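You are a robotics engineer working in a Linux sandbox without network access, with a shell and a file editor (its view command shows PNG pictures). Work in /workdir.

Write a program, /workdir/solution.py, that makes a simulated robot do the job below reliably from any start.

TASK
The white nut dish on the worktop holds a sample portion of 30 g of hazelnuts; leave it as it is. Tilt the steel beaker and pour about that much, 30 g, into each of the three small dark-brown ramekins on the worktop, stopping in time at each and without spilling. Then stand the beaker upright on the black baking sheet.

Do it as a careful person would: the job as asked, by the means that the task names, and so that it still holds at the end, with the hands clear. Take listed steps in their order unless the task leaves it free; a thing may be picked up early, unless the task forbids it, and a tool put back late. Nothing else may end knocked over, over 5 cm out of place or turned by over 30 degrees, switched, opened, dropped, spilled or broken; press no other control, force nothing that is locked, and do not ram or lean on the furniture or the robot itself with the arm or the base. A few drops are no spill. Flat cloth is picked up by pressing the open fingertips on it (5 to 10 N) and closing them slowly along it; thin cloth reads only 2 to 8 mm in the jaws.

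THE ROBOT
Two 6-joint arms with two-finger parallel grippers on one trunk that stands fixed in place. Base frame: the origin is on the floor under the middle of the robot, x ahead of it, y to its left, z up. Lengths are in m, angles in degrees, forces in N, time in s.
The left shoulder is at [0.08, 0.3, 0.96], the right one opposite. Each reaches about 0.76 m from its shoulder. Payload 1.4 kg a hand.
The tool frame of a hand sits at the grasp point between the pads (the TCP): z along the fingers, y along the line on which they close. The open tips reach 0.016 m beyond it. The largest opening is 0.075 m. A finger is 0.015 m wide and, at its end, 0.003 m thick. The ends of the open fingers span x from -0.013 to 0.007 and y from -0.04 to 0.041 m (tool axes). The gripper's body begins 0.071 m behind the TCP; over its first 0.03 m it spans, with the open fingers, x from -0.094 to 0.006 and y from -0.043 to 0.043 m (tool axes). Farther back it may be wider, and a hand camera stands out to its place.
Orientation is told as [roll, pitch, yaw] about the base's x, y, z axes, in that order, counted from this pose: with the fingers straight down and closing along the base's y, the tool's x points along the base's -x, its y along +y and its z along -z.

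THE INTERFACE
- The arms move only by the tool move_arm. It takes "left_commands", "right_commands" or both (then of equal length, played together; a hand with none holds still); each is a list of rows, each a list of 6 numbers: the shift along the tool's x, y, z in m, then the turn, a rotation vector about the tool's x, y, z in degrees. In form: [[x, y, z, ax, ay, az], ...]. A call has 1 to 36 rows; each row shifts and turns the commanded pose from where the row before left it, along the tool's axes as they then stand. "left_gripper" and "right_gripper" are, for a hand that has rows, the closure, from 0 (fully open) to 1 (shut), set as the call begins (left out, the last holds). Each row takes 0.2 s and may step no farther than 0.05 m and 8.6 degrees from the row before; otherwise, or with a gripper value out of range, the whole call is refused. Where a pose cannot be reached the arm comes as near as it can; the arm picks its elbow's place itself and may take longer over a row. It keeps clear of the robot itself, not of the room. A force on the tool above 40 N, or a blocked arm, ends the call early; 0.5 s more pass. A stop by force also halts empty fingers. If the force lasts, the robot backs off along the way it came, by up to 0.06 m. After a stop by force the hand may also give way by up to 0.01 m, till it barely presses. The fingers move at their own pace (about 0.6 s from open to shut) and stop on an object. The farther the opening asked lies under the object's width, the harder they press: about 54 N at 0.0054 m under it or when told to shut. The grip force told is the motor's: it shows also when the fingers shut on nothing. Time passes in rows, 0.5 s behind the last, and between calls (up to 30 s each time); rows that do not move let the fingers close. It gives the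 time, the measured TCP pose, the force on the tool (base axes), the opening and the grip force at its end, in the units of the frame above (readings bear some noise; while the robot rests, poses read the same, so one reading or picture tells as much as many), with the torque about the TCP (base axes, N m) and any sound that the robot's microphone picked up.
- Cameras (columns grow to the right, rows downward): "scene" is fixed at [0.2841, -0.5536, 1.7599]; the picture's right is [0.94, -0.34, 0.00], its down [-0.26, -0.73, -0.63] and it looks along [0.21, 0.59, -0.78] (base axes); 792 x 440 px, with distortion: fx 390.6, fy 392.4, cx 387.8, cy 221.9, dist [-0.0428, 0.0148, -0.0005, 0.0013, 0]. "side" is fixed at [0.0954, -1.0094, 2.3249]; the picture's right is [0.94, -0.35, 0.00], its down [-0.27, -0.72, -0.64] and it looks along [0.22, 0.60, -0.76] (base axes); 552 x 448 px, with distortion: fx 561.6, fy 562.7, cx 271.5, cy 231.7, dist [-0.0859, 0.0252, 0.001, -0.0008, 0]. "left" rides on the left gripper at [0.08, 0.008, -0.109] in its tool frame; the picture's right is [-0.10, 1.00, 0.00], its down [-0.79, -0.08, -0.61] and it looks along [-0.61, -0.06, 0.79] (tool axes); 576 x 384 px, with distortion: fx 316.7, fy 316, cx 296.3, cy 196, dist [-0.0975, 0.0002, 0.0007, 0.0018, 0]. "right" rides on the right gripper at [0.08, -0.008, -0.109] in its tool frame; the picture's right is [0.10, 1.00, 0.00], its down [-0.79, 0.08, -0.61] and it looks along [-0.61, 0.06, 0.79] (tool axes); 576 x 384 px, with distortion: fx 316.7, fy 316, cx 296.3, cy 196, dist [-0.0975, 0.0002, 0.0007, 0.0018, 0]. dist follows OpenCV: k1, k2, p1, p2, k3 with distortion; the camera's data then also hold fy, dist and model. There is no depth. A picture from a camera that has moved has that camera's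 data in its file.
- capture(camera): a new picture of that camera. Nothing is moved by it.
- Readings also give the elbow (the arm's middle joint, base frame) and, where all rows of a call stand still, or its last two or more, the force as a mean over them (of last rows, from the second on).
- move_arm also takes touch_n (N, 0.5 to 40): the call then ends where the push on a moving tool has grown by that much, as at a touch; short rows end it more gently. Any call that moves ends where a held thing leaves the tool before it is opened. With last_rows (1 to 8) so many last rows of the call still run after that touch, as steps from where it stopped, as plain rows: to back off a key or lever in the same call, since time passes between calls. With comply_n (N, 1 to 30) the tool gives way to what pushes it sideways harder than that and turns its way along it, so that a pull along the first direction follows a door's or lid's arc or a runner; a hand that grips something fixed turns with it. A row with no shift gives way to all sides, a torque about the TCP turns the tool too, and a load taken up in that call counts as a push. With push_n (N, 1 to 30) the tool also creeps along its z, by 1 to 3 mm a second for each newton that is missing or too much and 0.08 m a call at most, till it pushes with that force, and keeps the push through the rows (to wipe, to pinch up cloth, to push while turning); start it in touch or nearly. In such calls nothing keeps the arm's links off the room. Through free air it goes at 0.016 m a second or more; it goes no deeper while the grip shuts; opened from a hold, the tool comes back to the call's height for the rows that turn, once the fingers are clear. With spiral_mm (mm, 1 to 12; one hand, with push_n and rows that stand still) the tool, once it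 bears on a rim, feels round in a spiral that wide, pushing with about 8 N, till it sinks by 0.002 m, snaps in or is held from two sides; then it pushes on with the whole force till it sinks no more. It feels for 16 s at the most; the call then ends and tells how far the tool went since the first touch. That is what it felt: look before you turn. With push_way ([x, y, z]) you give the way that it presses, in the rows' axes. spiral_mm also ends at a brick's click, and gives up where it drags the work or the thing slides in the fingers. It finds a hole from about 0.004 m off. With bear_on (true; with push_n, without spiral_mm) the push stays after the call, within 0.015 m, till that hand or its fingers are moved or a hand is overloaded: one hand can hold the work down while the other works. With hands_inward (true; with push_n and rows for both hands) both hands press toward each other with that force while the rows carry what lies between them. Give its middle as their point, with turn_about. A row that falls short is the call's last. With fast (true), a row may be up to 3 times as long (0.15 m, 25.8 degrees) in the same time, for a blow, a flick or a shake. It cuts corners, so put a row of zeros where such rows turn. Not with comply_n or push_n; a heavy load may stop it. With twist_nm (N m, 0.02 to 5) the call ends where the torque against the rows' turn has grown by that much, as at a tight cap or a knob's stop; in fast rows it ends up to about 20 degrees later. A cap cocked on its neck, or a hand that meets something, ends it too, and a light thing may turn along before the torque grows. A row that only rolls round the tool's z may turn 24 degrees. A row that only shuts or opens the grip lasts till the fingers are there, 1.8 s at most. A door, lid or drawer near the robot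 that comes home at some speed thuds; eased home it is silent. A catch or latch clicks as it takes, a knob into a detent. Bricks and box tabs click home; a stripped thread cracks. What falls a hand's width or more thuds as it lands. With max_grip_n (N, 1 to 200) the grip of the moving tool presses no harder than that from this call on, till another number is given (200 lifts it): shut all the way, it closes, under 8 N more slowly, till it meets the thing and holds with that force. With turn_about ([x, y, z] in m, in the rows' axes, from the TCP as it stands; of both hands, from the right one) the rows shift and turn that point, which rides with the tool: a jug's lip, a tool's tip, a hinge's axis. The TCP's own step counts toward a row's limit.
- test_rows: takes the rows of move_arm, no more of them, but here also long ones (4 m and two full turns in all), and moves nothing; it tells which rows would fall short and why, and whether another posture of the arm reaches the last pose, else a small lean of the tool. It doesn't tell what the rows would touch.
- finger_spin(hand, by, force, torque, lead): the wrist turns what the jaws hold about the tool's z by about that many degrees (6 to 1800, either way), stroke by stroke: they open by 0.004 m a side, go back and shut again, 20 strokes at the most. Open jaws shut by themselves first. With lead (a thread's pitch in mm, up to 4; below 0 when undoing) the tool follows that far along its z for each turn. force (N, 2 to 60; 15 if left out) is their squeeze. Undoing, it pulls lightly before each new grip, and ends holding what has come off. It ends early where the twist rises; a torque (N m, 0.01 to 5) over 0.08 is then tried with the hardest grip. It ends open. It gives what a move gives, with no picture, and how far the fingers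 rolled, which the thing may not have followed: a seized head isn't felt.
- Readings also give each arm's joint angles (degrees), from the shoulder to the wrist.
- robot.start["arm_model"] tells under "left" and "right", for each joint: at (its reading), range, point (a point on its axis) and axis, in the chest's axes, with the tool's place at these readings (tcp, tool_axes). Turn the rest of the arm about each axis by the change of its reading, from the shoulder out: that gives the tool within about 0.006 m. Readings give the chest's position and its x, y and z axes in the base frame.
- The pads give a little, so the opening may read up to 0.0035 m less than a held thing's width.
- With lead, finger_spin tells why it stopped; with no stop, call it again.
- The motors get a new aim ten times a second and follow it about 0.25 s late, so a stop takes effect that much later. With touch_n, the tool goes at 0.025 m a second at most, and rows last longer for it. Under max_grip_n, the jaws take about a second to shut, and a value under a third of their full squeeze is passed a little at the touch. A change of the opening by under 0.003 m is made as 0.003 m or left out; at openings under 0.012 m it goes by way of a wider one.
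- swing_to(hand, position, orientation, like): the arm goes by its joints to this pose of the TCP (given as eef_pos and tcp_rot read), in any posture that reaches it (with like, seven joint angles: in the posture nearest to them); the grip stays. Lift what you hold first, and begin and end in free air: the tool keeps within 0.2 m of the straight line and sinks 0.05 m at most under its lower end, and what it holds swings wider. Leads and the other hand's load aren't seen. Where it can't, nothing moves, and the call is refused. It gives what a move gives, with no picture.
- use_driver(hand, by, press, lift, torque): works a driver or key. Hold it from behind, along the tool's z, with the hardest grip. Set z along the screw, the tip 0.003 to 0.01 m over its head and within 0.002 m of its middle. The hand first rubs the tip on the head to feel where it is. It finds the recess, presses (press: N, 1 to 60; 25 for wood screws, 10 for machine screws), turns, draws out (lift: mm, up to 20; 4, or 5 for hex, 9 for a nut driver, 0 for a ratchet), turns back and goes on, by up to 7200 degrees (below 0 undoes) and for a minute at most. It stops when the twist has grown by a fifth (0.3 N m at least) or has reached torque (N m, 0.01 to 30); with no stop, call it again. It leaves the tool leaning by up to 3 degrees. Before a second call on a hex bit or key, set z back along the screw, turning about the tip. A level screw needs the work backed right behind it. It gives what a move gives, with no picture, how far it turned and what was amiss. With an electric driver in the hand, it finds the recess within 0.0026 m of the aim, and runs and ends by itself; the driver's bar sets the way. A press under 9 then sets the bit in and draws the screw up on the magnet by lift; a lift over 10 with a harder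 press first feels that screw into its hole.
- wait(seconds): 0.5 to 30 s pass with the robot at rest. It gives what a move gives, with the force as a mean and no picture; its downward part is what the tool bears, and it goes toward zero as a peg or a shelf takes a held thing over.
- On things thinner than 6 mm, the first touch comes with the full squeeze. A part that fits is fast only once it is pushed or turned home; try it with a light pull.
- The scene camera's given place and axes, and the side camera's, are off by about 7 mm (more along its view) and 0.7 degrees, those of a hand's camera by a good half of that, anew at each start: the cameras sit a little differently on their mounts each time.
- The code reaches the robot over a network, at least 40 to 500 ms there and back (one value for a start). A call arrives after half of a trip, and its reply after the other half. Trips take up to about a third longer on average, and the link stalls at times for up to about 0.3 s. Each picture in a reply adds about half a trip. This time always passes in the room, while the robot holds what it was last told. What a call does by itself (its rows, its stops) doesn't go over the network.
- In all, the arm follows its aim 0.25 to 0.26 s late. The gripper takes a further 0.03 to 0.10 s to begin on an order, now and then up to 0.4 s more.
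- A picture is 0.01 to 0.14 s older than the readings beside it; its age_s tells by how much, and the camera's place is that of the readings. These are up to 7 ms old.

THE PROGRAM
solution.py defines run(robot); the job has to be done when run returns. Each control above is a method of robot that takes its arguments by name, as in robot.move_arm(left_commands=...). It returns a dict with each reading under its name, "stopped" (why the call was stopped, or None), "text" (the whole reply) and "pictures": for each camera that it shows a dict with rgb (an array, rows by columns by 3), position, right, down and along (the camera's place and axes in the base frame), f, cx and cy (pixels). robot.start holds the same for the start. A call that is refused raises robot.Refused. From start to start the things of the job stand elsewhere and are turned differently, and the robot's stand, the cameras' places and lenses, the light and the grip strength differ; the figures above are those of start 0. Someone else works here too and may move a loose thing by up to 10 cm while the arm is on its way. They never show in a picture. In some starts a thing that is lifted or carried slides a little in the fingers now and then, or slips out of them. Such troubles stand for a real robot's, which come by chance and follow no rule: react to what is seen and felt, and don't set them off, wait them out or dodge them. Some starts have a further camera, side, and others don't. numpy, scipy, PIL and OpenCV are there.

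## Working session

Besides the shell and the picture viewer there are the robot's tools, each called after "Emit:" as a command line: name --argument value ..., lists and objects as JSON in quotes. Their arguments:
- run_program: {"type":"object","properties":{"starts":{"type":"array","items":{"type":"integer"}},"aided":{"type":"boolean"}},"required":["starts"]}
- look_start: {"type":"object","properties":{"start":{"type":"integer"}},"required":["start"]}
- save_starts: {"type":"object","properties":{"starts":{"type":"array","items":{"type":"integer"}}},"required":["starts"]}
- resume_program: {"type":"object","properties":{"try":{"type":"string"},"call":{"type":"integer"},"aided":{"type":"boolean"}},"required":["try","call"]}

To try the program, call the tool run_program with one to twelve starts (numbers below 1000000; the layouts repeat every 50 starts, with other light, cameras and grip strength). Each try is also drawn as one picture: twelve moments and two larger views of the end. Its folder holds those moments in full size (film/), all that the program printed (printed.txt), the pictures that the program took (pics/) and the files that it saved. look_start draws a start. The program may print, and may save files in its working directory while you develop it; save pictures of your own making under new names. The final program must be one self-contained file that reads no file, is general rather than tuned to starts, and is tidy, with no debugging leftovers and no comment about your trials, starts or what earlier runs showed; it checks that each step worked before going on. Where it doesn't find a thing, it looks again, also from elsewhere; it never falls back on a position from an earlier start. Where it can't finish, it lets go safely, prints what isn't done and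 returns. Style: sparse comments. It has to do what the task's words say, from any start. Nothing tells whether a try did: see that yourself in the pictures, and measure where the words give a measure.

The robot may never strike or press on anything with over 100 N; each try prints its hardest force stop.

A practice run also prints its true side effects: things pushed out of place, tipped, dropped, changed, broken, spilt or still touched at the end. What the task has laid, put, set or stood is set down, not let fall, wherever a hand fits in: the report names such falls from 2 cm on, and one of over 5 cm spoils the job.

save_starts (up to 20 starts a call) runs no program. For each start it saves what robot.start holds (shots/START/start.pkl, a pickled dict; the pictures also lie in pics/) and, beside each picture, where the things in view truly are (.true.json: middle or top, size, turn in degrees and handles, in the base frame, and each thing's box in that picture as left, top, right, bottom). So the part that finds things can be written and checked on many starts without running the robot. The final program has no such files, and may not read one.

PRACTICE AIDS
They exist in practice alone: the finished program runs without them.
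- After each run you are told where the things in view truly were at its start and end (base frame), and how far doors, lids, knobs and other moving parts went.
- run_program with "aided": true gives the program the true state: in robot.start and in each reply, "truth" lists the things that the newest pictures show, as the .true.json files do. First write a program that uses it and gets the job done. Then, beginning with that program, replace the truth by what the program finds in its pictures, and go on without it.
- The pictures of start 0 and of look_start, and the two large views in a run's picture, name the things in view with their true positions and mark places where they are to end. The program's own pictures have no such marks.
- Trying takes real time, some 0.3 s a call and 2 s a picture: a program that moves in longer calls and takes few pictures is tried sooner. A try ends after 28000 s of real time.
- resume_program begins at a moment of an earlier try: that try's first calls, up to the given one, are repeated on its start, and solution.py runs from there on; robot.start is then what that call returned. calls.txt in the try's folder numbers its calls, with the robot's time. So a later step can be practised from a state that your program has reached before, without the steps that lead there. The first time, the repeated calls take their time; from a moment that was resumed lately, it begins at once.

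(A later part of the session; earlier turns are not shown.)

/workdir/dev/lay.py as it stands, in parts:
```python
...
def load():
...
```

```bash
cd /workdir; ls; ls src dev; cat src/a_kin.py src/b_arm.py src/c_pic.py
```

```text
dev
m.png
m1.png
m2.png
pics
runs
shots
solution.py
src
start0
dev:
arm0.py
base.py
cache.py
cam.py
crude.py
ctl0.py
dump.py
e1.py
e10.py
e2.py
e3.py
e4.py
e5.py
e6.py
e7.py
e7base.py
e8.py
e9.py
f1.py
g1.py
g2.py
g3.py
geo.py
hook.py
kin.py
labels.py
lay.py
lib.py
lib0.py
mk.sh
mont.py
ov.py
ov0.png
ov1.png
ov2.png
ov3.png
ov4.png
ov5.png
ov6.png
p1.py
seq.py
t1.py
t2.py
t3.py
t4.py
t5.py
t6.py
t7.py
t8.py
z.png
z.py

src:
a_kin.py
b_arm.py
c_pic.py
d_disc.py
d_heap.py
d_side.py
e_plan.py
f_hand.py
"""Pours a 30 g portion of hazelnuts into each of three ramekins and stands the beaker on the sheet."""
import itertools

import cv2
import numpy as np
from scipy.optimize import least_squares
from scipy.spatial.transform import Rotation

TOP = 0.92
BEAKER_HEIGHT, BEAKER_FOOT, BEAKER_MOUTH = 0.125, 0.028, 0.036
RAMEKIN_HEIGHT, RAMEKIN_RADIUS = 0.041, 0.044
SHEET_SIZE, SHEET_HEIGHT = (0.24, 0.18), 0.018
PORTION = 30.0

SIDE = {'left': 1.0, 'right': -1.0}
UP = np.array([0.0, 0.0, 1.0])
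FINGERS_DOWN = np.diag([-1.0, 1.0, -1.0])
LIMITS = np.array([[-140, 140], [-85, 115], [16, 170], [-84, 84], [-84, 84], [-116.5, 116.5]])
UPPER_ARM, FOREARM, WRIST_TO_TCP = 0.264, np.array([0.245, 0.0, 0.06]), np.array([0.044, 0.0, 0.1663])
STIFFNESS = np.array([80.0, 80, 80, 10, 10, 10])
FRICTION = np.array([0.3, 0.7, 0.45, 0.5, 0.4, 0.3])
PARKED, READY = np.array([0.0, -42, 135, 62, 0, 0]), np.array([0.0, -25, 100, 45, 0, 0])


class Trouble(Exception):
    pass


# Kinematics. A posture q holds the six joint angles in degrees; a pose is (position, axes).

def turn(axis, degrees):
    angle = np.radians(degrees)
    i, j = (axis + 1) % 3, (axis + 2) % 3
    m = np.zeros(np.shape(angle) + (3, 3))
    m[..., axis, axis] = 1
    m[..., i, i] = m[..., j, j] = np.cos(angle)
    m[..., j, i], m[..., i, j] = np.sin(angle), -np.sin(angle)
    return m


def unit(v):
    return np.asarray(v, float) / np.linalg.norm(v, axis=-1, keepdims=True)


def at_height(xy, z):
    return np.array([xy[0], xy[1], z])


def arm_base(hand):
    return np.array([0.06, 0.3 * SIDE[hand], 0.96])


def bearing(hand, place):
    away = np.asarray(place)[:2] - arm_base(hand)[:2]
    return np.degrees(np.arctan2(away[1], away[0]))


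def forward(hand, q):
    """The tool's pose and points along the forearm and wrist."""
    q = np.asarray(q, float)
    axes = turn(2, q[..., 0]) @ turn(1, q[..., 1])
    elbow = arm_base(hand) + turn(2, q[..., 0]) @ [0.02, 0, 0] + axes @ [0, 0, UPPER_ARM]
    axes = axes @ turn(1, q[..., 2] - 90)
    links = [elbow + axes @ (FOREARM * [share, 1, 1]) for share in (0.5, 0.75, 1)]
    axes = axes @ turn(1, q[..., 3] - 90)
    wrist = links[-1] + axes @ [0, 0, -0.074]
    links.append(wrist + axes @ [0.05, 0, 0])
    axes = axes @ turn(0, q[..., 4]) @ turn(2, q[..., 5]) @ FINGERS_DOWN
    return wrist + axes @ WRIST_TO_TCP, axes, np.stack(links, -2)


def inverse(hand, position, axes):
    wrist = position - axes @ WRIST_TO_TCP - arm_base(hand)
    q1 = np.degrees(np.arctan2(wrist[1], wrist[0]))
    m = turn(2, -q1) @ axes
    pitch = np.degrees(np.arctan2(-m[0, 2], -m[2, 2]))
    m = turn(1, -pitch) @ m
    q5, q6 = np.degrees([np.arcsin(np.clip(m[1, 2], -1, 1)), np.arctan2(-m[0, 1], -m[0, 0])])
    out = np.hypot(wrist[0], wrist[1]) - 0.02 + 0.074 * np.sin(np.radians(pitch))
    up = wrist[2] + 0.074 * np.cos(np.radians(pitch))
    fore = np.linalg.norm(FOREARM)
    bend = np.arccos(np.clip((out ** 2 + up ** 2 - UPPER_ARM ** 2 - fore ** 2) / (2 * UPPER_ARM * fore), -1, 1))
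    q2 = np.degrees(np.arctan2(out, up) - np.arctan2(fore * np.sin(bend), UPPER_ARM + fore * np.cos(bend)))
    q3 = np.degrees(bend + np.arctan2(FOREARM[2], FOREARM[0]))
    return np.array([q1, q2, q3, (pitch - q2 - q3) % 360 - 180, q5, q6])


def joint_room(postures):
    """Degrees left to the nearest limit; a bent elbow is kept in hand for lifting the load."""
    q = np.atleast_2d(postures)
    return min((q - LIMITS[:, 0] - [0, 0, 10, 0, 0, 0]).min(), (LIMITS[:, 1] - q).min())


def hand_axes(heading, pitch, roll=0.0):
    return turn(2, heading) @ turn(1, pitch - 90) @ turn(2, roll) @ FINGERS_DOWN


def camera_mount(hand):
    """The hand camera's place in the tool frame, and its right, down and along axes as rows."""
    s = SIDE[hand]
    u, _, v = np.linalg.svd([[-0.10 * s, 1, 0], [-0.79, -0.08 * s, -0.61], [-0.61, -0.06 * s, 0.79]])
    return np.array([0.08, 0.008 * s, -0.109]), u @ v


def droop(hand, q, load):
    """How far each joint gives under a load (kg) at the tool."""
    height = forward(hand, np.vstack([q, q + 0.01 * np.eye(6)]))[0][:, 2]
    return np.degrees(-9.81 * load * (height[1:] - height[0]) / np.radians(0.01) / STIFFNESS)


class Arm:
    """Moves one arm through postures, allowing for its droop and friction."""

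    def __init__(self, robot, hand):
        self.robot, self.hand = robot, hand
        self.load = 0.0
        self.take(robot.start)
        self.resync()

    def take(self, reply):
        s, angles = SIDE[self.hand], reply[self.hand + '_joint angles']
        self.measured = np.array([-s * angles[0], angles[1], angles[3], angles[4], s * (angles[5] - 90), s * angles[6]])
        self.opening = reply[self.hand + '_opening']

    def resync(self):
        self.q, self.lead, self.trim = self.measured.copy(), np.zeros(6), np.zeros(6)
        self.command = forward(self.hand, self.q - droop(self.hand, self.q, self.load))[:2]

    @property
    def pose(self):
        return forward(self.hand, self.measured)[:2]

    def rows(self, postures, fast):
        rows = []
        for q in postures:
            self.lead = np.clip(self.lead + 3 * (q - self.q), -FRICTION, FRICTION)
            self.q = np.array(q, float)
            aim = q - droop(self.hand, q, self.load) + self.lead + self.trim
            position, axes, _ = forward(self.hand, np.clip(aim, LIMITS[:, 0] - 1, LIMITS[:, 1] + 1))
            shift = self.command[1].T @ (position - self.command[0])
            spin = Rotation.from_matrix(self.command[1].T @ axes).as_rotvec(degrees=True)
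            parts = int(max(np.linalg.norm(shift) / 0.0499, np.linalg.norm(spin) / 8.59) / (3 if fast else 1)) + 1
            for k in range(parts):
                done = Rotation.from_rotvec(spin * k / parts, degrees=True).as_matrix()
                rows.append([float(v) for v in np.r_[done.T @ shift, spin] / parts])
            self.command = position, axes
        return rows

    def follow(self, postures, closure=None, fast=False):
        rows = self.rows(postures, fast)
        for first in range(0, len(rows), 36):
            order = {self.hand + '_commands': rows[first:first + 36], 'fast': fast}
            if closure is not None:
                order[self.hand + '_gripper'] = closure
            reply = self.robot.move_arm(**order)
            self.take(reply)
            if reply['stopped']:
                self.resync()
                raise Trouble(f'the {self.hand} arm was stopped: {reply["stopped"]}')

    def steps(self, start, end, stride=0.042, angle=7.5):
        """Postures along the straight way in joint space, one for each row."""
        for count in itertools.count(1):
            path = np.linspace(start, end, count + 1)
            positions, axes, _ = forward(self.hand, path)
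            spins = Rotation.from_matrix(np.swapaxes(axes[:-1], 1, 2) @ axes[1:]).magnitude()
            if np.linalg.norm(np.diff(positions, axis=0), axis=1).max() < stride and np.degrees(spins.max()) < angle:
                return list(path[1:])

    def way(self, *postures, **pace):
        stops = [self.q, *postures]
        return [q for start, end in zip(stops, stops[1:]) for q in self.steps(start, end, **pace)]

    def go(self, *postures, closure=None, **pace):
        self.follow(self.way(*postures, **pace), closure)

    def miss(self):
        return forward(self.hand, self.q)[0] - self.pose[0]

    def settle(self, within=0.002, tries=3):
        for _ in range(tries):
            if np.linalg.norm(self.miss()) < within:
                return
            error = self.q - self.measured
            stuck = np.abs(error) > 0.12
            self.trim += np.where(stuck, np.where(error * self.lead > 0, 0.9, 0.3) * error, 0)
            self.lead = np.where(stuck, FRICTION * np.sign(error), self.lead)
            self.follow([self.q])

    def weigh(self, trust=1.0):
        """Corrects the load from how far the wrist hangs below its posture."""
        per_kg = droop(self.hand, self.q, 1.0)
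        self.load = float(np.clip(self.load + trust * (self.measured - self.q)[3] / per_kg[3], 0.05, 0.5))

    def picture(self):
        return Picture(self.robot.capture(camera=self.hand)['pictures'][self.hand])


# Seeing.

class Picture:
    def __init__(self, data):
        self.rgb = np.asarray(data['rgb'], np.float32)
        self.eye = np.array(data['position'], float)
        self.axes = np.array([data['right'], data['down'], data['along']], float)
        self.focal = np.array([data['f'], data.get('fy', data['f'])])
        self.middle = np.array([data['cx'], data['cy']])
        self.dist = data.get('dist', [0] * 5)

    def project(self, points):
        seen = (np.asarray(points) - self.eye) @ self.axes.T
        depth = np.maximum(seen[..., 2], 1e-3)
        x, y = seen[..., 0] / depth, seen[..., 1] / depth
        k1, k2, p1, p2, k3 = self.dist
        r2 = x * x + y * y
        gain = 1 + r2 * (k1 + r2 * (k2 + r2 * k3))
        bent = np.stack([x * gain + 2 * p1 * x * y + p2 * (r2 + 2 * x * x),
                         y * gain + p1 * (r2 + 2 * y * y) + 2 * p2 * x * y], -1)
        return np.where(r2[..., None] < 2.2, bent * self.focal + self.middle, -1e3)

    def sample(self, points, image=None):
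        """Colours at a 2-D array of points; NaN outside the picture."""
        pixels = self.project(points).astype(np.float32)
        return cv2.remap(self.rgb if image is None else image, pixels, None, cv2.INTER_LINEAR,
                         borderValue=(np.nan,) * 3)


def grid(xs, ys, z):
    x, y = np.meshgrid(xs, ys, indexing='ij')
    return np.stack([x, y, np.full_like(x, z)], -1)
```

```bash
cd /workdir; cat src/d_disc.py src/d_heap.py src/d_side.py
```

```text
def worktop_colour(picture, place, span=0.15):
    offsets = np.linspace(-span, span, 60)
    colours = picture.sample(grid(place[0] + offsets, place[1] + offsets, TOP)).reshape(-1, 3)
    colours = colours[np.isfinite(colours[:, 0])]
    if len(colours) < 50:
        return np.median(picture.rgb, (0, 1))
    return np.median(colours[colours[:, 1] > 0.5 * np.percentile(colours[:, 1], 80)], 0)


def tones(picture, place):
    """An image of three layers: dark-or-brown (0 to 1), and darkness and redness against the worktop."""
    ratio = np.log((picture.rgb / worktop_colour(picture, place) + 0.05) / 1.05).astype(np.float32)
    dark, red = -ratio.mean(-1), cv2.GaussianBlur(ratio[..., 0] - ratio[..., 1:].mean(-1), (0, 0), 0.7)
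    return np.dstack([np.tanh(np.maximum(dark - 0.15, 0) + np.maximum(red, 0) / 0.4), dark, red])


def disc_scores(layer, radius):
    """For each cell, how fully the layer falls off at this radius (in cells) around it."""
    pad = int(radius) + 6
    padded = np.pad(layer, pad, constant_values=np.nan)

    def ring(distance, angle):
        i, j = pad + int(round(distance * np.cos(angle))), pad + int(round(distance * np.sin(angle)))
        return padded[i:i + layer.shape[0], j:j + layer.shape[1]]

    return np.mean([np.nan_to_num(ring(radius - 1.7, a) - np.minimum(ring(radius + 1, a), ring(radius + 2, a)))
                    for a in np.arange(36) * np.pi / 18], 0)


class Rim:
    """A level rim as one picture shows it: an ellipse in the plane where it was sought."""
    ANGLES = np.arange(72) * np.pi / 36
    WAYS = np.stack([np.cos(ANGLES), np.sin(ANGLES), 0 * ANGLES], 1)
    TERMS = np.stack([ANGLES * 0 + 1, np.cos(ANGLES), np.sin(ANGLES), np.cos(2 * ANGLES), np.sin(2 * ANGLES)], 1)

    def __init__(self, picture, layers, middle, size, radius):
        self.picture, self.middle = picture, np.array(middle, float)
        self.shape = np.array([size, 0, 0, 0, 0])
        for spread in (0.07, 0.015):
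            self.fit(layers, spread * size)
        ray = self.middle - picture.eye
        heading = 2 * np.arctan2(ray[1], ray[0])
        across = self.shape[0] - self.shape[3] * np.cos(heading) - self.shape[4] * np.sin(heading)
        self.place = picture.eye + ray * radius / across

    def fit(self, layers, spread):
        radii = self.shape[0] * np.arange(0.6, 1.4, 0.005)
        seen = self.picture.sample(self.middle + radii[:, None] * self.WAYS[:, None], layers)
        fall = np.nan_to_num(np.roll(seen, 4, 1) - np.roll(seen, -4, 1))
        edge = np.clip(fall[..., 0] / 0.4, 0, 1) + 0.5 * np.clip(fall[..., 1] / 0.6 - 0.2, 0, 1)
        edge[:, :4] = edge[:, -4:] = 0

        def cells(shapes):
            return np.clip(np.rint((shapes @ self.TERMS.T - radii[0]) / (radii[1] - radii[0])), 6, 153).astype(int)

        dice, rows = np.random.default_rng(0), np.arange(72)
        for narrowing in (1, 0.5, 0.25):
            shapes = self.shape + dice.normal(size=(6000, 5)) * spread * narrowing * [1, 1, 1, 0.5, 0.5]
            soft = cv2.GaussianBlur(edge, (0, 1), 1 + 3 * narrowing)
            self.shape = shapes[soft[rows, cells(shapes)].sum(1).argmax()]
        window = cells(self.shape)[:, None] + np.arange(-6, 7)
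        weights = edge[rows[:, None], window] ** 2 + 1e-6
        found, clear = (weights * radii[window]).sum(1) / weights.sum(1), np.minimum(weights.max(1), 1)
        self.shape = least_squares(lambda s: np.r_[(self.TERMS @ s - found) * clear, 0.3 * s[3:]], self.shape,
                                   loss='cauchy', f_scale=0.0005, x_scale=0.001).x
        self.quality = np.mean((clear > 0.25) & (np.abs(self.TERMS @ self.shape - found) < 0.0012))
        self.middle[:2] += self.shape[1:3]
        self.shape[1:3] = 0


def find_rim(picture, place, radius, span=0.13):
    """The dark round opening near a place, for a camera whose own place is only roughly known."""
    layers = tones(picture, place)
    offsets = np.arange(-span, span, 0.002)
    layer = picture.sample(grid(place[0] + offsets, place[1] + offsets, place[2]), layers)[..., 0]
    sizes = radius * np.arange(0.82, 1.27, 0.05)
    scores = np.array([disc_scores(layer, size / 0.002) for size in sizes]) - 1.5 * np.hypot(*np.meshgrid(offsets, offsets))
    k, i, j = np.unravel_index(scores.argmax(), scores.shape)
    rim = Rim(picture, layers, place + np.array([offsets[i], offsets[j], 0]), sizes[k], radius)
    return rim if rim.quality > 0.55 else None


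def bowl_view(rim):
    """The ramekin as seen straight on, 0.5 mm to a cell at its rim, in units of the worktop's colour."""
    ray = unit(rim.place - rim.picture.eye)
    right = unit(np.cross(ray, UP))
    u, v = np.meshgrid(np.linspace(-1, 1, 177), np.linspace(-1, 1, 177))
    angles = np.arctan2(-v, u) + np.arctan2(right[1], right[0])
    radii = np.hypot(u, v) * (rim.shape[0] + rim.shape[3] * np.cos(2 * angles) + rim.shape[4] * np.sin(2 * angles))
    points = rim.middle + radii[..., None] * np.stack([np.cos(angles), np.sin(angles), 0 * u], -1)
    return rim.picture.sample(points) / worktop_colour(rim.picture, rim.place)


def find_outline(picture, mouth):
    """The middle of the standing beaker's mouth, from its outline seen from the side near a given place."""
    shade = cv2.GaussianBlur(np.log(picture.rgb + 12), (0, 0), 0.9)
    slopes = [np.abs(cv2.Sobel(shade, cv2.CV_32F, *way)).mean(-1) / 8 for way in ((1, 0), (0, 1))]
    toward = unit((picture.eye - mouth) * [1, 1, 0])
    across = np.cross(UP, toward)
    depths, bends = np.linspace(0.004, 0.1, 25)[:, None], np.radians(np.linspace(-60, 60, 25))[:, None]
    radii = BEAKER_MOUTH - (BEAKER_MOUTH - BEAKER_FOOT) * depths / BEAKER_HEIGHT

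    def scores(guesses, blur):
        middle = (mouth + guesses[:, :3] @ [toward, across, UP])[:, None]
        lean, ray = guesses[:, 3, None, None] / BEAKER_HEIGHT, (picture.eye - middle) * [1, 1, 0]
        sine = radii / np.linalg.norm(ray, axis=-1, keepdims=True)
        axis = middle - depths * (UP + lean * across) + radii * sine * unit(ray)
        half = radii * np.sqrt(1 - sine ** 2) * np.cross(UP, unit(ray))
        lip = middle + BEAKER_MOUTH * (np.cos(bends) * toward + np.sin(bends) * (across - lean * UP))
        edges = [cv2.GaussianBlur(np.tanh(slope / 0.04), (0, 0), blur) for slope in slopes]
        return np.stack([np.nan_to_num(picture.sample(points, edges[k]), nan=0.3).mean(1)
                         for points, k in ((axis - half, 0), (axis + half, 0), (lip, 1))], 1)

    dice, best, spread = np.random.default_rng(0), np.zeros(4), np.array([0.006, 0.005, 0.007, 0.004])
    for narrowing, blur in ((1, 2), (0.4, 1), (0.12, 0.6)):
        guesses = best + dice.normal(size=(20000, 4)) * spread * narrowing
        parts = scores(guesses, blur)
        pick = (parts.sum(1) - 0.02 * ((guesses / spread) ** 2).sum(1)).argmax()
        best = guesses[pick]
    return mouth + best[:3] @ [toward, across, UP] if parts[pick].mean() > 0.45 else None


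def fingertip_offset(pictures, position, axes):
    """How far along the tool's y the last picture shows the open fingertips from where they should be."""
    picture = pictures[-1]
    bright = np.max([p.rgb.mean(-1) / np.percentile(p.rgb, 70) for p in pictures], 0)
    shifts, ups = np.arange(-0.012, 0.012, 0.00025), np.arange(-0.02, 0.02, 0.0005)
    tips = []
    for side in (-1, 1):
        x, y = np.meshgrid(ups, side * 0.039 + shifts, indexing='ij')
        dark = picture.sample(position + np.stack([x, y, 0 * x + 0.016], -1) @ axes.T, bright.astype(np.float32)) < 0.4
        rows = np.flatnonzero(dark.any(1))
        if len(rows) < 10 or rows[-1] == len(ups) - 1:
            return 0.0
        tips.append(shifts[np.nonzero(dark[rows[-1] - 5:rows[-1] + 1])[1]].mean())
    return np.mean(tips) if abs(tips[0] - tips[1]) < 0.011 else 0.0
```

```bash
cd /workdir; cat src/e_plan.py src/f_hand.py; cat dev/g3.py dev/hook.py dev/dump.py dev/crude.py dev/lib.py dev/mk.sh
```

```text
# Planning.

POURING_GRIP = (20.0, 0.084)
FETCHING_GRIPS = [(15.0, 0.095), (10.0, 0.103), (5.0, 0.11)]
STANDOFF = 0.065
LIP_ABOVE_RIM, LIP_BEFORE_MIDDLE = 0.023, 0.010
LOOKING_TILT = 76.0


class Sheet:
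    def __init__(self, middle, yaw):
        self.middle, self.yaw = np.array(middle[:2], float), yaw

    def gap(self, points):
        """How far points lie outside the sheet's outline; negative inside."""
        over = np.abs((np.asarray(points)[..., :2] - self.middle) @ turn(2, self.yaw)[:2, :2]) - np.array(SHEET_SIZE) / 2
        return np.linalg.norm(np.maximum(over, 0), axis=-1) + np.minimum(over.max(-1), 0)


class Grip:
    """Where the beaker's mouth and axis lie in the tool frame."""

    def __init__(self, pose, mouth):
        self.axis = unit(pose[1].T @ UP * [1, 0, 1])
        self.mouth = pose[1].T @ (mouth - pose[0]) * [1, 0, 1]
        self.pitch = np.degrees(np.arcsin(-self.axis[2]))

    def roll_for(self, pitch, tilt):
        g, p = np.radians([self.pitch, pitch])
        return np.degrees(np.arccos((np.cos(np.radians(tilt)) - np.sin(g) * np.sin(p)) / (np.cos(g) * np.cos(p))))

    def upright(self, hand, foot, heading):
        axes = hand_axes(heading, self.pitch)
        return inverse(hand, foot + BEAKER_HEIGHT * UP - axes @ self.mouth, axes)


def looking_posture(hand, target, pitch, roll, slant=0):
    """Rolls the hand so that its camera looks down at the target, past the fingers and what they hold."""
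    eye, camera = camera_mount(hand)
    ray = unit(np.array([-SIDE[hand] * 0.6, -0.22, 1]) @ camera)
    for lower in range(0, 20, 2):
        axes = hand_axes(bearing(hand, target) + SIDE[hand] * slant, pitch - lower, -SIDE[hand] * roll)
        q = inverse(hand, target - axes @ (eye + 0.22 * ray), axes)
        if joint_room(q) > 0:
            break
    return q


def pouring_posture(hand, grip, rim, slant, pitch, tilt):
    axes = hand_axes(bearing(hand, rim) + SIDE[hand] * slant, pitch, -SIDE[hand] * grip.roll_for(pitch, tilt))
    axis = axes @ grip.axis
    lip = rim + LIP_ABOVE_RIM * UP - LIP_BEFORE_MIDDLE * unit(axis * [1, 1, 0])
    return inverse(hand, lip + BEAKER_MOUTH * unit(UP - axis[2] * axis) - axes @ grip.mouth, axes)


def pouring_stance(hand, grip, rim, tilts):
    """The slant and pitch of the hand that leave the joints most room over these tilts, and that room."""
    def room(stance):
        return joint_room([pouring_posture(hand, grip, rim, *stance, tilt) for tilt in tilts])

    best = max(itertools.product(range(0, 51, 5), (6, 10, 14)),
               key=lambda stance: min(room(stance), 4) - 0.03 * abs(stance[0] - 15) - 0.1 * abs(stance[1] - 10))
    return best, room(best)


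def approach(hand, place, grip, ramekins, sheet):
    """The heading on which the camera, which hangs low behind the fingers, has most room; and that room."""
    pitch, height = grip

    def room(heading):
        axes = hand_axes(heading, pitch)
        way = at_height(place, TOP + height) - np.outer([0, 0.035, 0.07], axes[:, 2])
        low = way + axes @ [0.084, 0, -0.117] - 0.018 * UP
        beside = np.linalg.norm(low[:, None, :2] - np.array(ramekins)[:, :2], axis=-1).min(1) - RAMEKIN_RADIUS
        return min(np.maximum(0.6 * (beside - 0.02), low[:, 2] - TOP - RAMEKIN_HEIGHT).min(),
                   np.maximum(0.6 * (sheet.gap(low) - 0.02), low[:, 2] - TOP - SHEET_HEIGHT).min(),
                   0.005 * (joint_room([inverse(hand, point, axes) for point in way]) + 1), 0.025)

    straight = bearing(hand, place)
    best = max(straight + np.arange(-45, 46, 7.5), key=lambda heading: room(heading) - 1e-4 * abs(heading - straight))
    return best, room(best)


# Skills.

class Hand(Arm):
    def __init__(self, robot, hand):
        super().__init__(robot, hand)
        self.grip, self.rise = None, 0.0
        self.empty_views = [Picture(robot.start['pictures'][hand])]

    def park(self):
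        self.go(READY, PARKED, closure=0.0)

    def see_beaker(self, place):
        mouth = at_height(place, TOP + BEAKER_HEIGHT + self.rise)
        self.go(looking_posture(self.hand, mouth, 15, 90), closure=0.0)
        self.empty_views[1:] = [self.picture()]
        rim = find_rim(self.empty_views[-1], mouth, BEAKER_MOUTH - 0.002)
        if rim is None:
            raise Trouble('the beaker is not where it was seen')
        return rim.place

    def pick(self, mouth, heading, grip):
        pitch, height = grip
        axes = hand_axes(heading, pitch)

        def before(back, up=0.0):
            return inverse(self.hand, mouth + (height - BEAKER_HEIGHT + up) * UP - back * axes[:, 2], axes)

        self.go(before(0.11, 0.075), before(0.1, 0.01))
        self.go(before(STANDOFF), stride=0.02)
        self.settle()
        picture = self.picture()
        mouth = find_outline(picture, mouth)
        if mouth is None:
            self.go(before(0.11, 0.075))
            raise Trouble('the beaker is not in front of the fingers')
        mouth = mouth - fingertip_offset(self.empty_views + [picture], *self.pose) * self.pose[1][:, 1]
        self.go(before(STANDOFF - 0.01))
        self.settle(0.0015)
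        self.go(before(0), stride=0.02)
        self.settle(0.003, 1)
        self.rise = mouth[2] - TOP - BEAKER_HEIGHT
        self.grip = Grip(self.pose, mouth)
        self.follow([self.q] * 3, closure=1.0)
        if not 0.055 < self.opening < 0.073:
            raise Trouble('the fingers did not close on the beaker')
        self.shut = self.opening
        self.load = 0.27
        self.go(before(0.005, 0.04), before(0.02, 0.08), stride=0.025)
        self.weigh()

    def put(self, place, heading):
        def above(height):
            return self.grip.upright(self.hand, at_height(place, TOP + self.rise + height), heading)

        self.go(above(0.08))
        self.go(above(0.025), stride=0.025)
        self.weigh(0.5)
        for depth in (0.015, 0.03, 0.045):
            self.go(above(-depth), stride=0.008)
            if -self.miss()[2] > 0.009:
                break
        floor = -depth - self.miss()[2]
        self.load = 0.1
        self.go(above(floor - 0.002))
        self.load = 0.0
        self.follow([self.q] * 3, closure=0.0)
        self.grip = None
        position, axes, _ = forward(self.hand, self.q)
        self.go(inverse(self.hand, position - 0.07 * axes[:, 2], axes), stride=0.02)
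        self.go(inverse(self.hand, position - 0.1 * axes[:, 2] + 0.08 * UP, axes))

    def viewpoint(self, rim, pitch=20, slant=0):
        return looking_posture(self.hand, rim, pitch, self.grip.roll_for(pitch, LOOKING_TILT), slant)

    def see_ramekin(self, rim):
        self.weigh(0.4)
        return find_rim(self.picture(), rim, RAMEKIN_RADIUS)

    def dose(self, rim, stance, tilt, shape):
        """Tips the beaker up to this tilt and back, lets the last nuts drop and returns to the viewpoint."""
        peak = pouring_posture(self.hand, self.grip, rim, *stance, tilt)
        stroke = [peak + [0, 0, 0, 0, 0, SIDE[self.hand] * back] for back in shape]
        self.follow(self.way(stroke[0]) + stroke + self.steps(stroke[-1], self.viewpoint(rim)), fast=True)
SHAPES = dict(A=(16, 8, 0, 8, 16, 16, 16, 16, 22), B=(16, 8, 0, 16, 16, 16, 16, 22), C=(16, 16, -4, 16, 16, 16, 16, 22))
POLICY = {58: 'A', 60: 'B', 63: 'C'}
def run(robot):
    robot = Spy(robot); L, A = Hand(robot, 'left'), Hand(robot, 'right')
    L.go(PARKED); A.go(PARKED); robot.tag = 'park'; robot.capture(camera='scene')
    b0 = things(robot, 'steel beaker')[0]; b = np.array(b0['centre']); rams = [np.array(t['centre']) for t in things(robot, 'ramekin')]
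    S = things(robot, 'small baking sheet')[0]; sheet = Sheet(S['centre'], S['yaw'])
    pol = {46: 'A', -12: 'B', 59: 'C', 78: 'A', 0: 'B', 18: 'C', -55: 'A', -23: 'B', 93: 'C', -77: 'A', -6: 'B', -40: 'C'}.get(int(b0['yaw']), 'A')
    A.go(READY); robot.tag = 'look'; mouth = A.see_beaker(b); hd, room = approach('right', mouth, POURING_GRIP, rams, sheet)
    robot.tag = 'pre'; A.pick(mouth, hd, POURING_GRIP); print(pol, 'shut', A.shut, A.opening, A.grip.mouth)
    tilt = 95; first = True
    for n, c in enumerate(sorted(rams, key=lambda c: -np.hypot(c[0] - .06, c[1] + .3))):
        rim = at_height(c, .961 + A.rise); robot.extra = None
        robot.tag = '%d_find' % n; A.go(A.viewpoint(rim)); rim = A.see_ramekin(rim).place; robot.extra = rim
        robot.tag = '%d_empty' % n; A.go(A.viewpoint(rim)); r = A.see_ramekin(rim); rim = r.place; A.picture(); E = bowl_view(r)
        tilt -= 2; stance, room = pouring_stance('right', A.grip, rim, (tilt - 20, tilt + 14)); log = []; was = 0
        while tilt < 122:
            A.dose(rim, stance, tilt, SHAPES[pol]); robot.tag = '%d_t%.1f' % (n, tilt); r = A.see_ramekin(rim); rim = r.place; est = crude(bowl_view(r), E); log.append('%g:%.0f' % (tilt, est))
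            if est > 27.5: break
            tilt += 2 if est < 2.5 and first else 1 if est < 8 else 0.5 if est - was < 2.5 else 0
            was = max(was, est)
        first = False; print(*log, 'open', A.opening)
        robot.tag = '%d_F' % n; A.picture(); A.picture()
    hd, room = approach('right', sheet.middle, POURING_GRIP, rams, Sheet([0, 0], 0))
    A.put(sheet.middle, hd)
    dump_ramekin(robot, A, rim)


import time, pickle
np.set_printoptions(precision=4, suppress=True, linewidth=170)
class Spy:
    """dev wrapper: logs calls and saves pictures"""
    def __init__(s, robot):
        s._r = robot; s.start = robot.start; s.Refused = robot.Refused; s.n = 0; s.last = robot.start; s.tag = ''; s.truth = robot.start.get('truth'); s.t0 = time.time(); s.calls = 0; s.extra = None
    def __getattr__(s, k):
        f = getattr(s._r, k)
        def g(**a):
            t = time.time(); r = f(**a); s.calls += 1
            if r.get('truth'): s.truth = r['truth']
            if k == 'capture':
                s.n += 1
                pickle.dump(dict(r, readings={k: v for k, v in s.last.items() if k not in ('pictures', 'text', 'arm_model', 'truth')}, extra=s.extra, call=s.calls), open('snap_%03d_%s_%s.pkl' % (s.n, a['camera'], s.tag), 'wb'))
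            elif 'clock' in r:
                s.last = r
                odd = [l[:110] for l in r['text'].split('\n') if l and not l.startswith(('left joints allow', 'right joints allow', 'left_', 'right_', 'chest', 'clock', 'truth'))]
                if (odd and s.calls > 2) or r['stopped']: print('   !!', s.calls, k, r['stopped'], odd)
            return r
        return g
def things(robot, name):
    return [t for t in robot.truth if t['name'] == name]
def note(robot, arm, tag):
    print('%-10s call %d t %.0f real %.0f' % (tag, robot.calls, robot.last['clock'], time.time() - robot.t0), 'dq', (arm.measured - arm.q).round(1), 'miss', (1000 * arm.miss()).round(1), 'load %.3f open %.4f' % (arm.load, arm.opening))
def dump_beaker(robot, A):
    s = SIDE[A.hand]
    q = inverse(A.hand, np.array([.42, .3 * s, 1.16]), hand_axes(0, 10, -s * 60)); A.go(q)
    q = np.array([s * 75, 0, 70, 60, 0, -s * 60.]); A.go(q)
    q = np.array([s * 75, 0, 70, 20, s * 75, -s * 114.]); A.go(q); robot.wait(seconds=6)
    print('dump tilt', np.degrees(np.arccos((A.pose[1] @ A.grip.axis)[2])), A.pose[0])
def dump_ramekin(robot, A, place):
    """pinches the near wall and turns the ramekin over above the floor"""
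    h = A.hand; s = SIDE[h]; rim = at_height(place, TOP + RAMEKIN_HEIGHT + A.rise)
    A.go(looking_posture(h, rim, 25, 85), closure=0.55); robot.tag = 'grab'
    r = find_rim(A.picture(), rim, RAMEKIN_RADIUS); rim = r.place; hd = bearing(h, rim)
    R = hand_axes(hd, 45); wall = rim + 0.04 * R[:, 1] * s - 0.008 * UP
    A.go(inverse(h, wall + .1 * UP, R), inverse(h, wall + .04 * UP, R)); A.settle(); A.go(inverse(h, wall, R), stride=.015); A.follow([A.q] * 3, closure=1.0)
    A.load = .15
    A.go(inverse(h, wall + .14 * UP, R), stride=.03)
    A.go(inverse(h, np.array([.42, .3 * s, 1.14]), hand_axes(0, 50)))
    A.go(inverse(h, np.array([.06, .72 * s, 1.14]), hand_axes(90 * s, 50)))
    A.go(np.array([s * 90, 20, 40, -55, 0, 0.])); robot.wait(seconds=4)
    print('held', A.opening)
def crude(I, E):
    u, v = np.meshgrid(np.linspace(-1, 1, 177), np.linspace(-1, 1, 177)); inside = np.hypot(u, v) < .9
    K = cv2.getStructuringElement(cv2.MORPH_ELLIPSE, (27, 33))
    ok = inside & np.isfinite(I[..., 0]) & np.isfinite(E[..., 0])
    i, e = [cv2.GaussianBlur(np.nan_to_num(a, nan=.1).mean(-1).astype('f4'), (0, 0), 2) for a in (I, E)]
    wall = inside & (v < -.65); i = i * np.median(e[wall] / i[wall])
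    oi, oe = [cv2.morphologyEx(a, cv2.MORPH_OPEN, K) for a in (i, e)]
    cover = np.clip((1 - (oi + .01) / (oe + .01) - .15) / .35, 0, 1) * ok
    top = np.maximum(i - oi - .015, 0) * cover
    a, b = cover.sum() / inside.sum(), np.sqrt(top).sum() / inside.sum() * 10
    return 8 * a + 58 * b ** 1.35
import pickle,glob,sys,re
for _f in ['a_kin','b_arm','c_pic','d_disc','d_side','d_heap','e_plan']: exec(open(f'/workdir/src/{_f}.py').read())
np.set_printoptions(precision=4,suppress=True,linewidth=170)
def snap(f):
    d=pickle.load(open(f,'rb')); cam=list(d['pictures'])[0]; P=Picture(d['pictures'][cam]); P.d=d; P.cam=cam
    if cam in SIDE:
        s=SIDE[cam]; a=d['readings'][cam+'_joint angles']; P.q=np.array([-s*a[0],a[1],a[3],a[4],s*(a[5]-90),s*a[6]]); P.pose=forward(cam,P.q)[:2]
    return P
def one(run,pat): return snap(glob.glob(f'{run}/snap*{pat}.pkl')[0])
def show(P,g=0.6):
    im=P.rgb[:,:,::-1]*85/P.rgb.mean(); return np.ascontiguousarray((np.clip(im/220,0,1)**g*255).astype('u1'))
def dots(im,P,pts,c=(0,255,0),s=1):
    for p in P.project(np.reshape(pts,(-1,3))): cv2.circle(im,(int(p[0]*s*8+4*(s-1)),int(p[1]*s*8+4*(s-1))),8,c,-1,shift=3)
def sheet(ims,cols,f='/workdir/m.png',scale=1):
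    ims=[cv2.resize(i,None,fx=scale,fy=scale,interpolation=cv2.INTER_AREA if scale<1 else cv2.INTER_CUBIC) for i in ims]
    while len(ims)%cols: ims.append(ims[0]*0)
    cv2.imwrite(f,np.vstack([np.hstack(ims[i:i+cols]) for i in range(0,len(ims),cols)]))
#!/bin/bash
cd /workdir; cat src/[a-f]_*.py "$@" > solution.py; python -c "exec(open('solution.py').read())" && echo built
```

```bash
cd /workdir; ls runs | tail -30; for s in 3 7 23 27 17; do echo == $s; cat runs/016_start$s/printed.txt | cut -c1-400 | head -20; done; ls runs/016_start3 | head -20; cat dev/seq.py dev/t7.py
```

```text
013_start6
013_start7
014_start0
014_start3
014_start4
014_start7
015_start10
015_start14
015_start16
015_start17
015_start20
015_start23
015_start25
015_start27
015_start28
015_start3
015_start6
015_start7
016_start10
016_start14
016_start16
016_start17
016_start20
016_start23
016_start25
016_start27
016_start28
016_start3
016_start6
016_start7
== 3
A shut 0.067 0.067 [-0.0396  0.     -0.0151]
93:5 94:3 95:5 96:6 97:9 97:16 97:20 97:20 97.5:20 98:22 98.5:23 99:22 99.5:25 100:31 open 0.0623
98:5 99:6 100:6 101:6 102:5 103:5 104:4 105:5 106:9 106:9 106.5:5 107.5:6 108.5:6 109.5:6 110.5:8 111:6 112:7 113:8 113.5:12 113.5:8 114:9 114.5:11 115:9 115.5:10 116:11 116.5:11 117:13 117.5:12 118:10 118.5:10 119:11 119.5:11 120:9 120.5:11 121:9 121.5:10 open 0.06
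120:0 121:0 open 0.06
held 0.0032
== 7
C shut 0.0647 0.0647 [-0.0379 -0.     -0.0148]
93:0 95:0 97:0 99:0 101:2 103:0 105:4 106:10 106:16 106:16 106.5:16 107:16 107.5:17 108:19 108.5:19 109:23 109:26 109.5:27 110:31 open 0.0612
108:2 109:6 110:9 110:17 110:22 110:33 open 0.0612
108:2 109:11 109:16 109:18 109.5:23 109.5:21 110:20 110.5:28 open 0.0612
held 0.0023
== 23
C shut 0.0679 0.0679 [-0.0407 -0.     -0.0153]
93:0 95:0 97:5 98:5 99:11 99:26 99:26 99.5:26 100:42 open 0.0638
98:0 99:2 100:4 101:4 102:4 103:5 104:7 105:12 105:16 105:19 105:29 open 0.0615
103:1 104:1 105:1 106:1 107:2 108:3 109:4 110:3 111:3 112:3 113:3 114:5 115:4 116:4 117:5 118:4 119:5 120:5 121:4 open 0.0592
held 0.0064
== 27
B shut 0.0646 0.0646 [-0.034   0.     -0.0144]
93:2 95:2 97:3 98:3 99:4 100:4 101:4 102:6 103:8 103.5:9 104:9 104.5:7 105.5:29 open 0.0634
103.5:4 104.5:6 105.5:5 106.5:10 106.5:11 107:9 107.5:15 107.5:15 108:16 108.5:18 109:17 109.5:19 110:17 110.5:18 111:20 111.5:17 112:18 112.5:22 113:19 113.5:18 114:18 114.5:17 115:18 115.5:19 116:23 116.5:25 117:25 117.5:26 118:22 118.5:24 119:23 119.5:26 120:24 120.5:26 121:26 121.5:28 open 0.0613
119.5:0 120.5:1 121.5:0 open 0.0612
held 0.0057
== 17
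   !! 15 move_arm stopped in row 5 (right hand): the held thing left the tool; the commanded pose is now the measured one ['stopped in row 5 (right hand): the held thing left the tool; the commanded pose is now the measured one']
Traceback (most recent call last):
  File "solution.py", line 602, in run
    robot.tag = 'pre'; A.pick(mouth, hd, POURING_GRIP); print(pol, 'shut', A.shut, A.opening, A.grip.mouth)
                       ~~~~~~^^^^^^^^^^^^^^^^^^^^^^^^^
  File "solution.py", line 501, in pick
    self.go(before(0.005, 0.04), before(0.02, 0.08), stride=0.025)
    ~~~~~~~^^^^^^^^^^^^^^^^^^^^^^^^^^^^^^^^^^^^^^^^^^^^^^^^^^^^^^^
  File "solution.py", line 175, in go
    self.follow(self.way(*postures, **pace), closure)
    ~~~~~~~~~~~^^^^^^^^^^^^^^^^^^^^^^^^^^^^^^^^^^^^^^
  File "solution.py", line 159, in follow
    raise Trouble(f'the {self.hand} arm was stopped: {reply["stopped"]}')
<run_path>.Trouble: the right arm was stopped: stopped in row 5 (right hand): the held thing left the tool; the commanded pose is now the measured one
calls.txt
film
film.png
pics
printed.txt
snap_001_scene_park.pkl
snap_002_right_look.pkl
snap_003_right_pre.pkl
snap_004_right_0_find.pkl
snap_005_right_0_empty.pkl
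snap_006_right_0_empty.pkl
snap_007_right_0_t93.0.pkl
snap_008_right_0_t94.0.pkl
snap_009_right_0_t95.0.pkl
snap_010_right_0_t96.0.pkl
snap_011_right_0_t97.0.pkl
snap_012_right_0_t97.0.pkl
snap_013_right_0_t97.0.pkl
snap_014_right_0_t97.0.pkl
snap_015_right_0_t97.5.pkl
import sys,glob,pickle,cv2,numpy as np,re
run,pat,box,sc,cols=sys.argv[1],sys.argv[2],[int(v) for v in sys.argv[3].split(',')],float(sys.argv[4]),int(sys.argv[5])
ims=[]
for f in sorted(glob.glob(f'/workdir/runs/{run}*/snap*')):
    k=f.split('/')[-1][9:-4]
    if not re.search(pat,k): continue
    im=list(pickle.load(open(f,'rb'))['pictures'].values())[0]['rgb'][:,:,::-1].astype('f4');im=im*85/im.mean()
    im=(np.clip(im/220,0,1)**0.6*255).astype('u1')[box[1]:box[3],box[0]:box[2]]
    im=cv2.resize(im,None,fx=sc,fy=sc,interpolation=cv2.INTER_CUBIC if sc>1 else cv2.INTER_AREA);cv2.putText(im,f.split('/')[-2][9:]+' '+f.split('/')[-1][5:8]+k,(4,14),0,0.5,(0,0,255),1);ims.append(im)
while len(ims)%cols: ims.append(ims[0]*0)
cv2.imwrite('/workdir/m.png',np.vstack([np.hstack(ims[i:i+cols]) for i in range(0,len(ims),cols)]))
exec(open('/workdir/dev/lib.py').read())
for run in sorted(glob.glob('runs/'+sys.argv[1]+'*')):
    fs=[f for f in sorted(glob.glob(run+'/snap*')) if re.search(r'empty|_t\d',f)]; s=''
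    for f in (fs[0],fs[-1]):
        P=snap(f); r=find_rim(P,P.eye+.22*unit(np.array([.6,-.22,1])@P.axes),RAMEKIN_RADIUS)
        g=Grip((np.zeros(3),hand_axes(0,19)),np.array([0,0,.035])); p,R=P.pose; ax=R@g.axis; c=p+R@g.mouth-.0625*ax
        B=[t for t in P.d['truth'] if t['name']=='steel beaker']; M=min((t for t in P.d['truth'] if t['name']=='ramekin'),key=lambda t:np.linalg.norm(np.array(t['centre'])-r.place))
        if not B: s+=' -'; continue
        d=unit(ax*[1,1,0]); F=np.array([d,np.cross(d,UP),UP]); e=(np.array(B[0]['centre'])-M['centre']-[0,0,.02])-(c-r.place)
        s+=' | err %s tilt %+.0f open %.4f F %.0f'%((1000*F@e).round(),B[0]['tilt']-np.degrees(np.arccos(ax[2])),P.d['readings']['right_opening'],P.d['readings']['right_grip_force'])
    print(run[-7:],s)
```

```bash
cd /workdir; python - <<'E'
exec(open('dev/lib.py').read())
for s in (3,7,23,27,6,25):
    print('==',s)
    out=[]
    for f in sorted(glob.glob(f'runs/016_start{s}/snap*right*')):
        d=pickle.load(open(f,'rb')); r=d['readings']
        B=[t for t in d.get('truth',[]) if t['name']=='steel beaker']
        out.append((f.split('right_')[1][:-4], round(r['clock']), r['right_opening'], r['right_grip_force']))
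    last=None
    for o in out:
        if last is None or abs(o[2]-last)>0.00025: print(o, end=' '); last=o[2]
    print()
E
python dev/seq.py '016_start23' 'find|0_t99.0|0_t100|1_t100|1_t105|2_t104|2_t110' 0,0,576,384 0.7 4 && echo ok
```

```text
== 3
('look', 10, 0.0751, 0.1) ('0_find', 33, 0.0661, 51.0) ('0_t95.0', 51, 0.0632, 43.6) ('0_t96.0', 56, 0.0629, 42.7) ('0_t97.0', 70, 0.0626, 50.3) ('0_t100.0', 105, 0.0623, 49.3) ('1_t102.0', 139, 0.0618, 47.2) ('1_t106.0', 166, 0.0615, 46.0) ('1_t106.5', 171, 0.0612, 43.7) ('1_t108.5', 182, 0.0609, 43.6) ('1_t114.0', 226, 0.0606, 50.6) ('1_t116.0', 248, 0.0603, 49.7) ('1_t120.5', 300, 0.06, 48.4) ('2_find', 316, 0.0603, 49.5) ('2_t120.0', 325, 0.06, 48.5) ('grab', 355, 0.0342, 0.0) 
== 7
('look', 9, 0.0749, 0.0) ('0_find', 32, 0.0644, 57.9) ('0_t93.0', 38, 0.064, 55.2) ('0_t99.0', 51, 0.0636, 52.4) ('0_t105.0', 63, 0.0632, 50.7) ('0_t106.0', 67, 0.0624, 57.8) ('0_t107.0', 84, 0.0616, 54.9) ('0_t109.0', 105, 0.0612, 51.7) ('grab', 219, 0.0339, 0.1) 
== 23
('look', 8, 0.0751, 0.1) ('0_find', 26, 0.0676, 59.0) ('0_t99.0', 45, 0.0658, 58.5) ('0_t100.0', 60, 0.0638, 58.4) ('1_find', 62, 0.0629, 54.4) ('1_empty', 63, 0.0632, 54.9) ('1_t98.0', 67, 0.0626, 52.6) ('1_t100.0', 75, 0.0623, 51.2) ('1_t105.0', 104, 0.0615, 58.1) ('2_find', 110, 0.0609, 55.7) ('2_empty', 111, 0.0612, 56.4) ('2_t103.0', 116, 0.0609, 54.0) ('2_t104.0', 120, 0.0606, 53.3) ('2_t107.0', 134, 0.0597, 47.8) ('2_t110.0', 147, 0.0594, 58.4) ('grab', 216, 0.0342, 0.0) 
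== 27
('look', 9, 0.075, 0.0) ('0_find', 30, 0.0646, 55.3) ('0_t98.0', 47, 0.0642, 53.1) ('0_t99.0', 51, 0.0638, 50.9) ('0_t103.0', 67, 0.0634, 48.2) ('1_t106.5', 108, 0.0628, 45.3) ('1_t107.0', 118, 0.0624, 54.4) ('1_t108.5', 139, 0.0621, 52.1) ('1_t111.5', 169, 0.0618, 50.5) ('1_t119.5', 252, 0.0613, 48.9) ('grab', 312, 0.0338, 0.0) 
== 6
('look', 9, 0.075, 0.1) ('0_find', 28, 0.0645, 52.4) ('0_t103.5', 58, 0.0642, 52.3) ('1_find', 64, 0.0645, 52.8) ('1_t101.5', 70, 0.0642, 51.6) ('grab', 202, 0.0332, 0.1) 
== 25
('look', 10, 0.0749, 0.0) ('0_find', 32, 0.0684, 55.8) ('0_empty', 34, 0.0688, 57.0) ('0_t93.0', 40, 0.0684, 55.5) ('0_t95.0', 45, 0.0688, 55.4) ('0_t97.0', 59, 0.0684, 55.4) ('0_t97.5', 64, 0.0688, 55.6) ('0_t99.5', 93, 0.0684, 55.2) ('1_find', 102, 0.0688, 56.9) ('1_t98.0', 110, 0.0684, 55.2) ('2_find', 151, 0.0688, 56.2) ('2_t99.5', 159, 0.0684, 55.4) ('grab', 230, 0.0334, 0.1) 
ok
```

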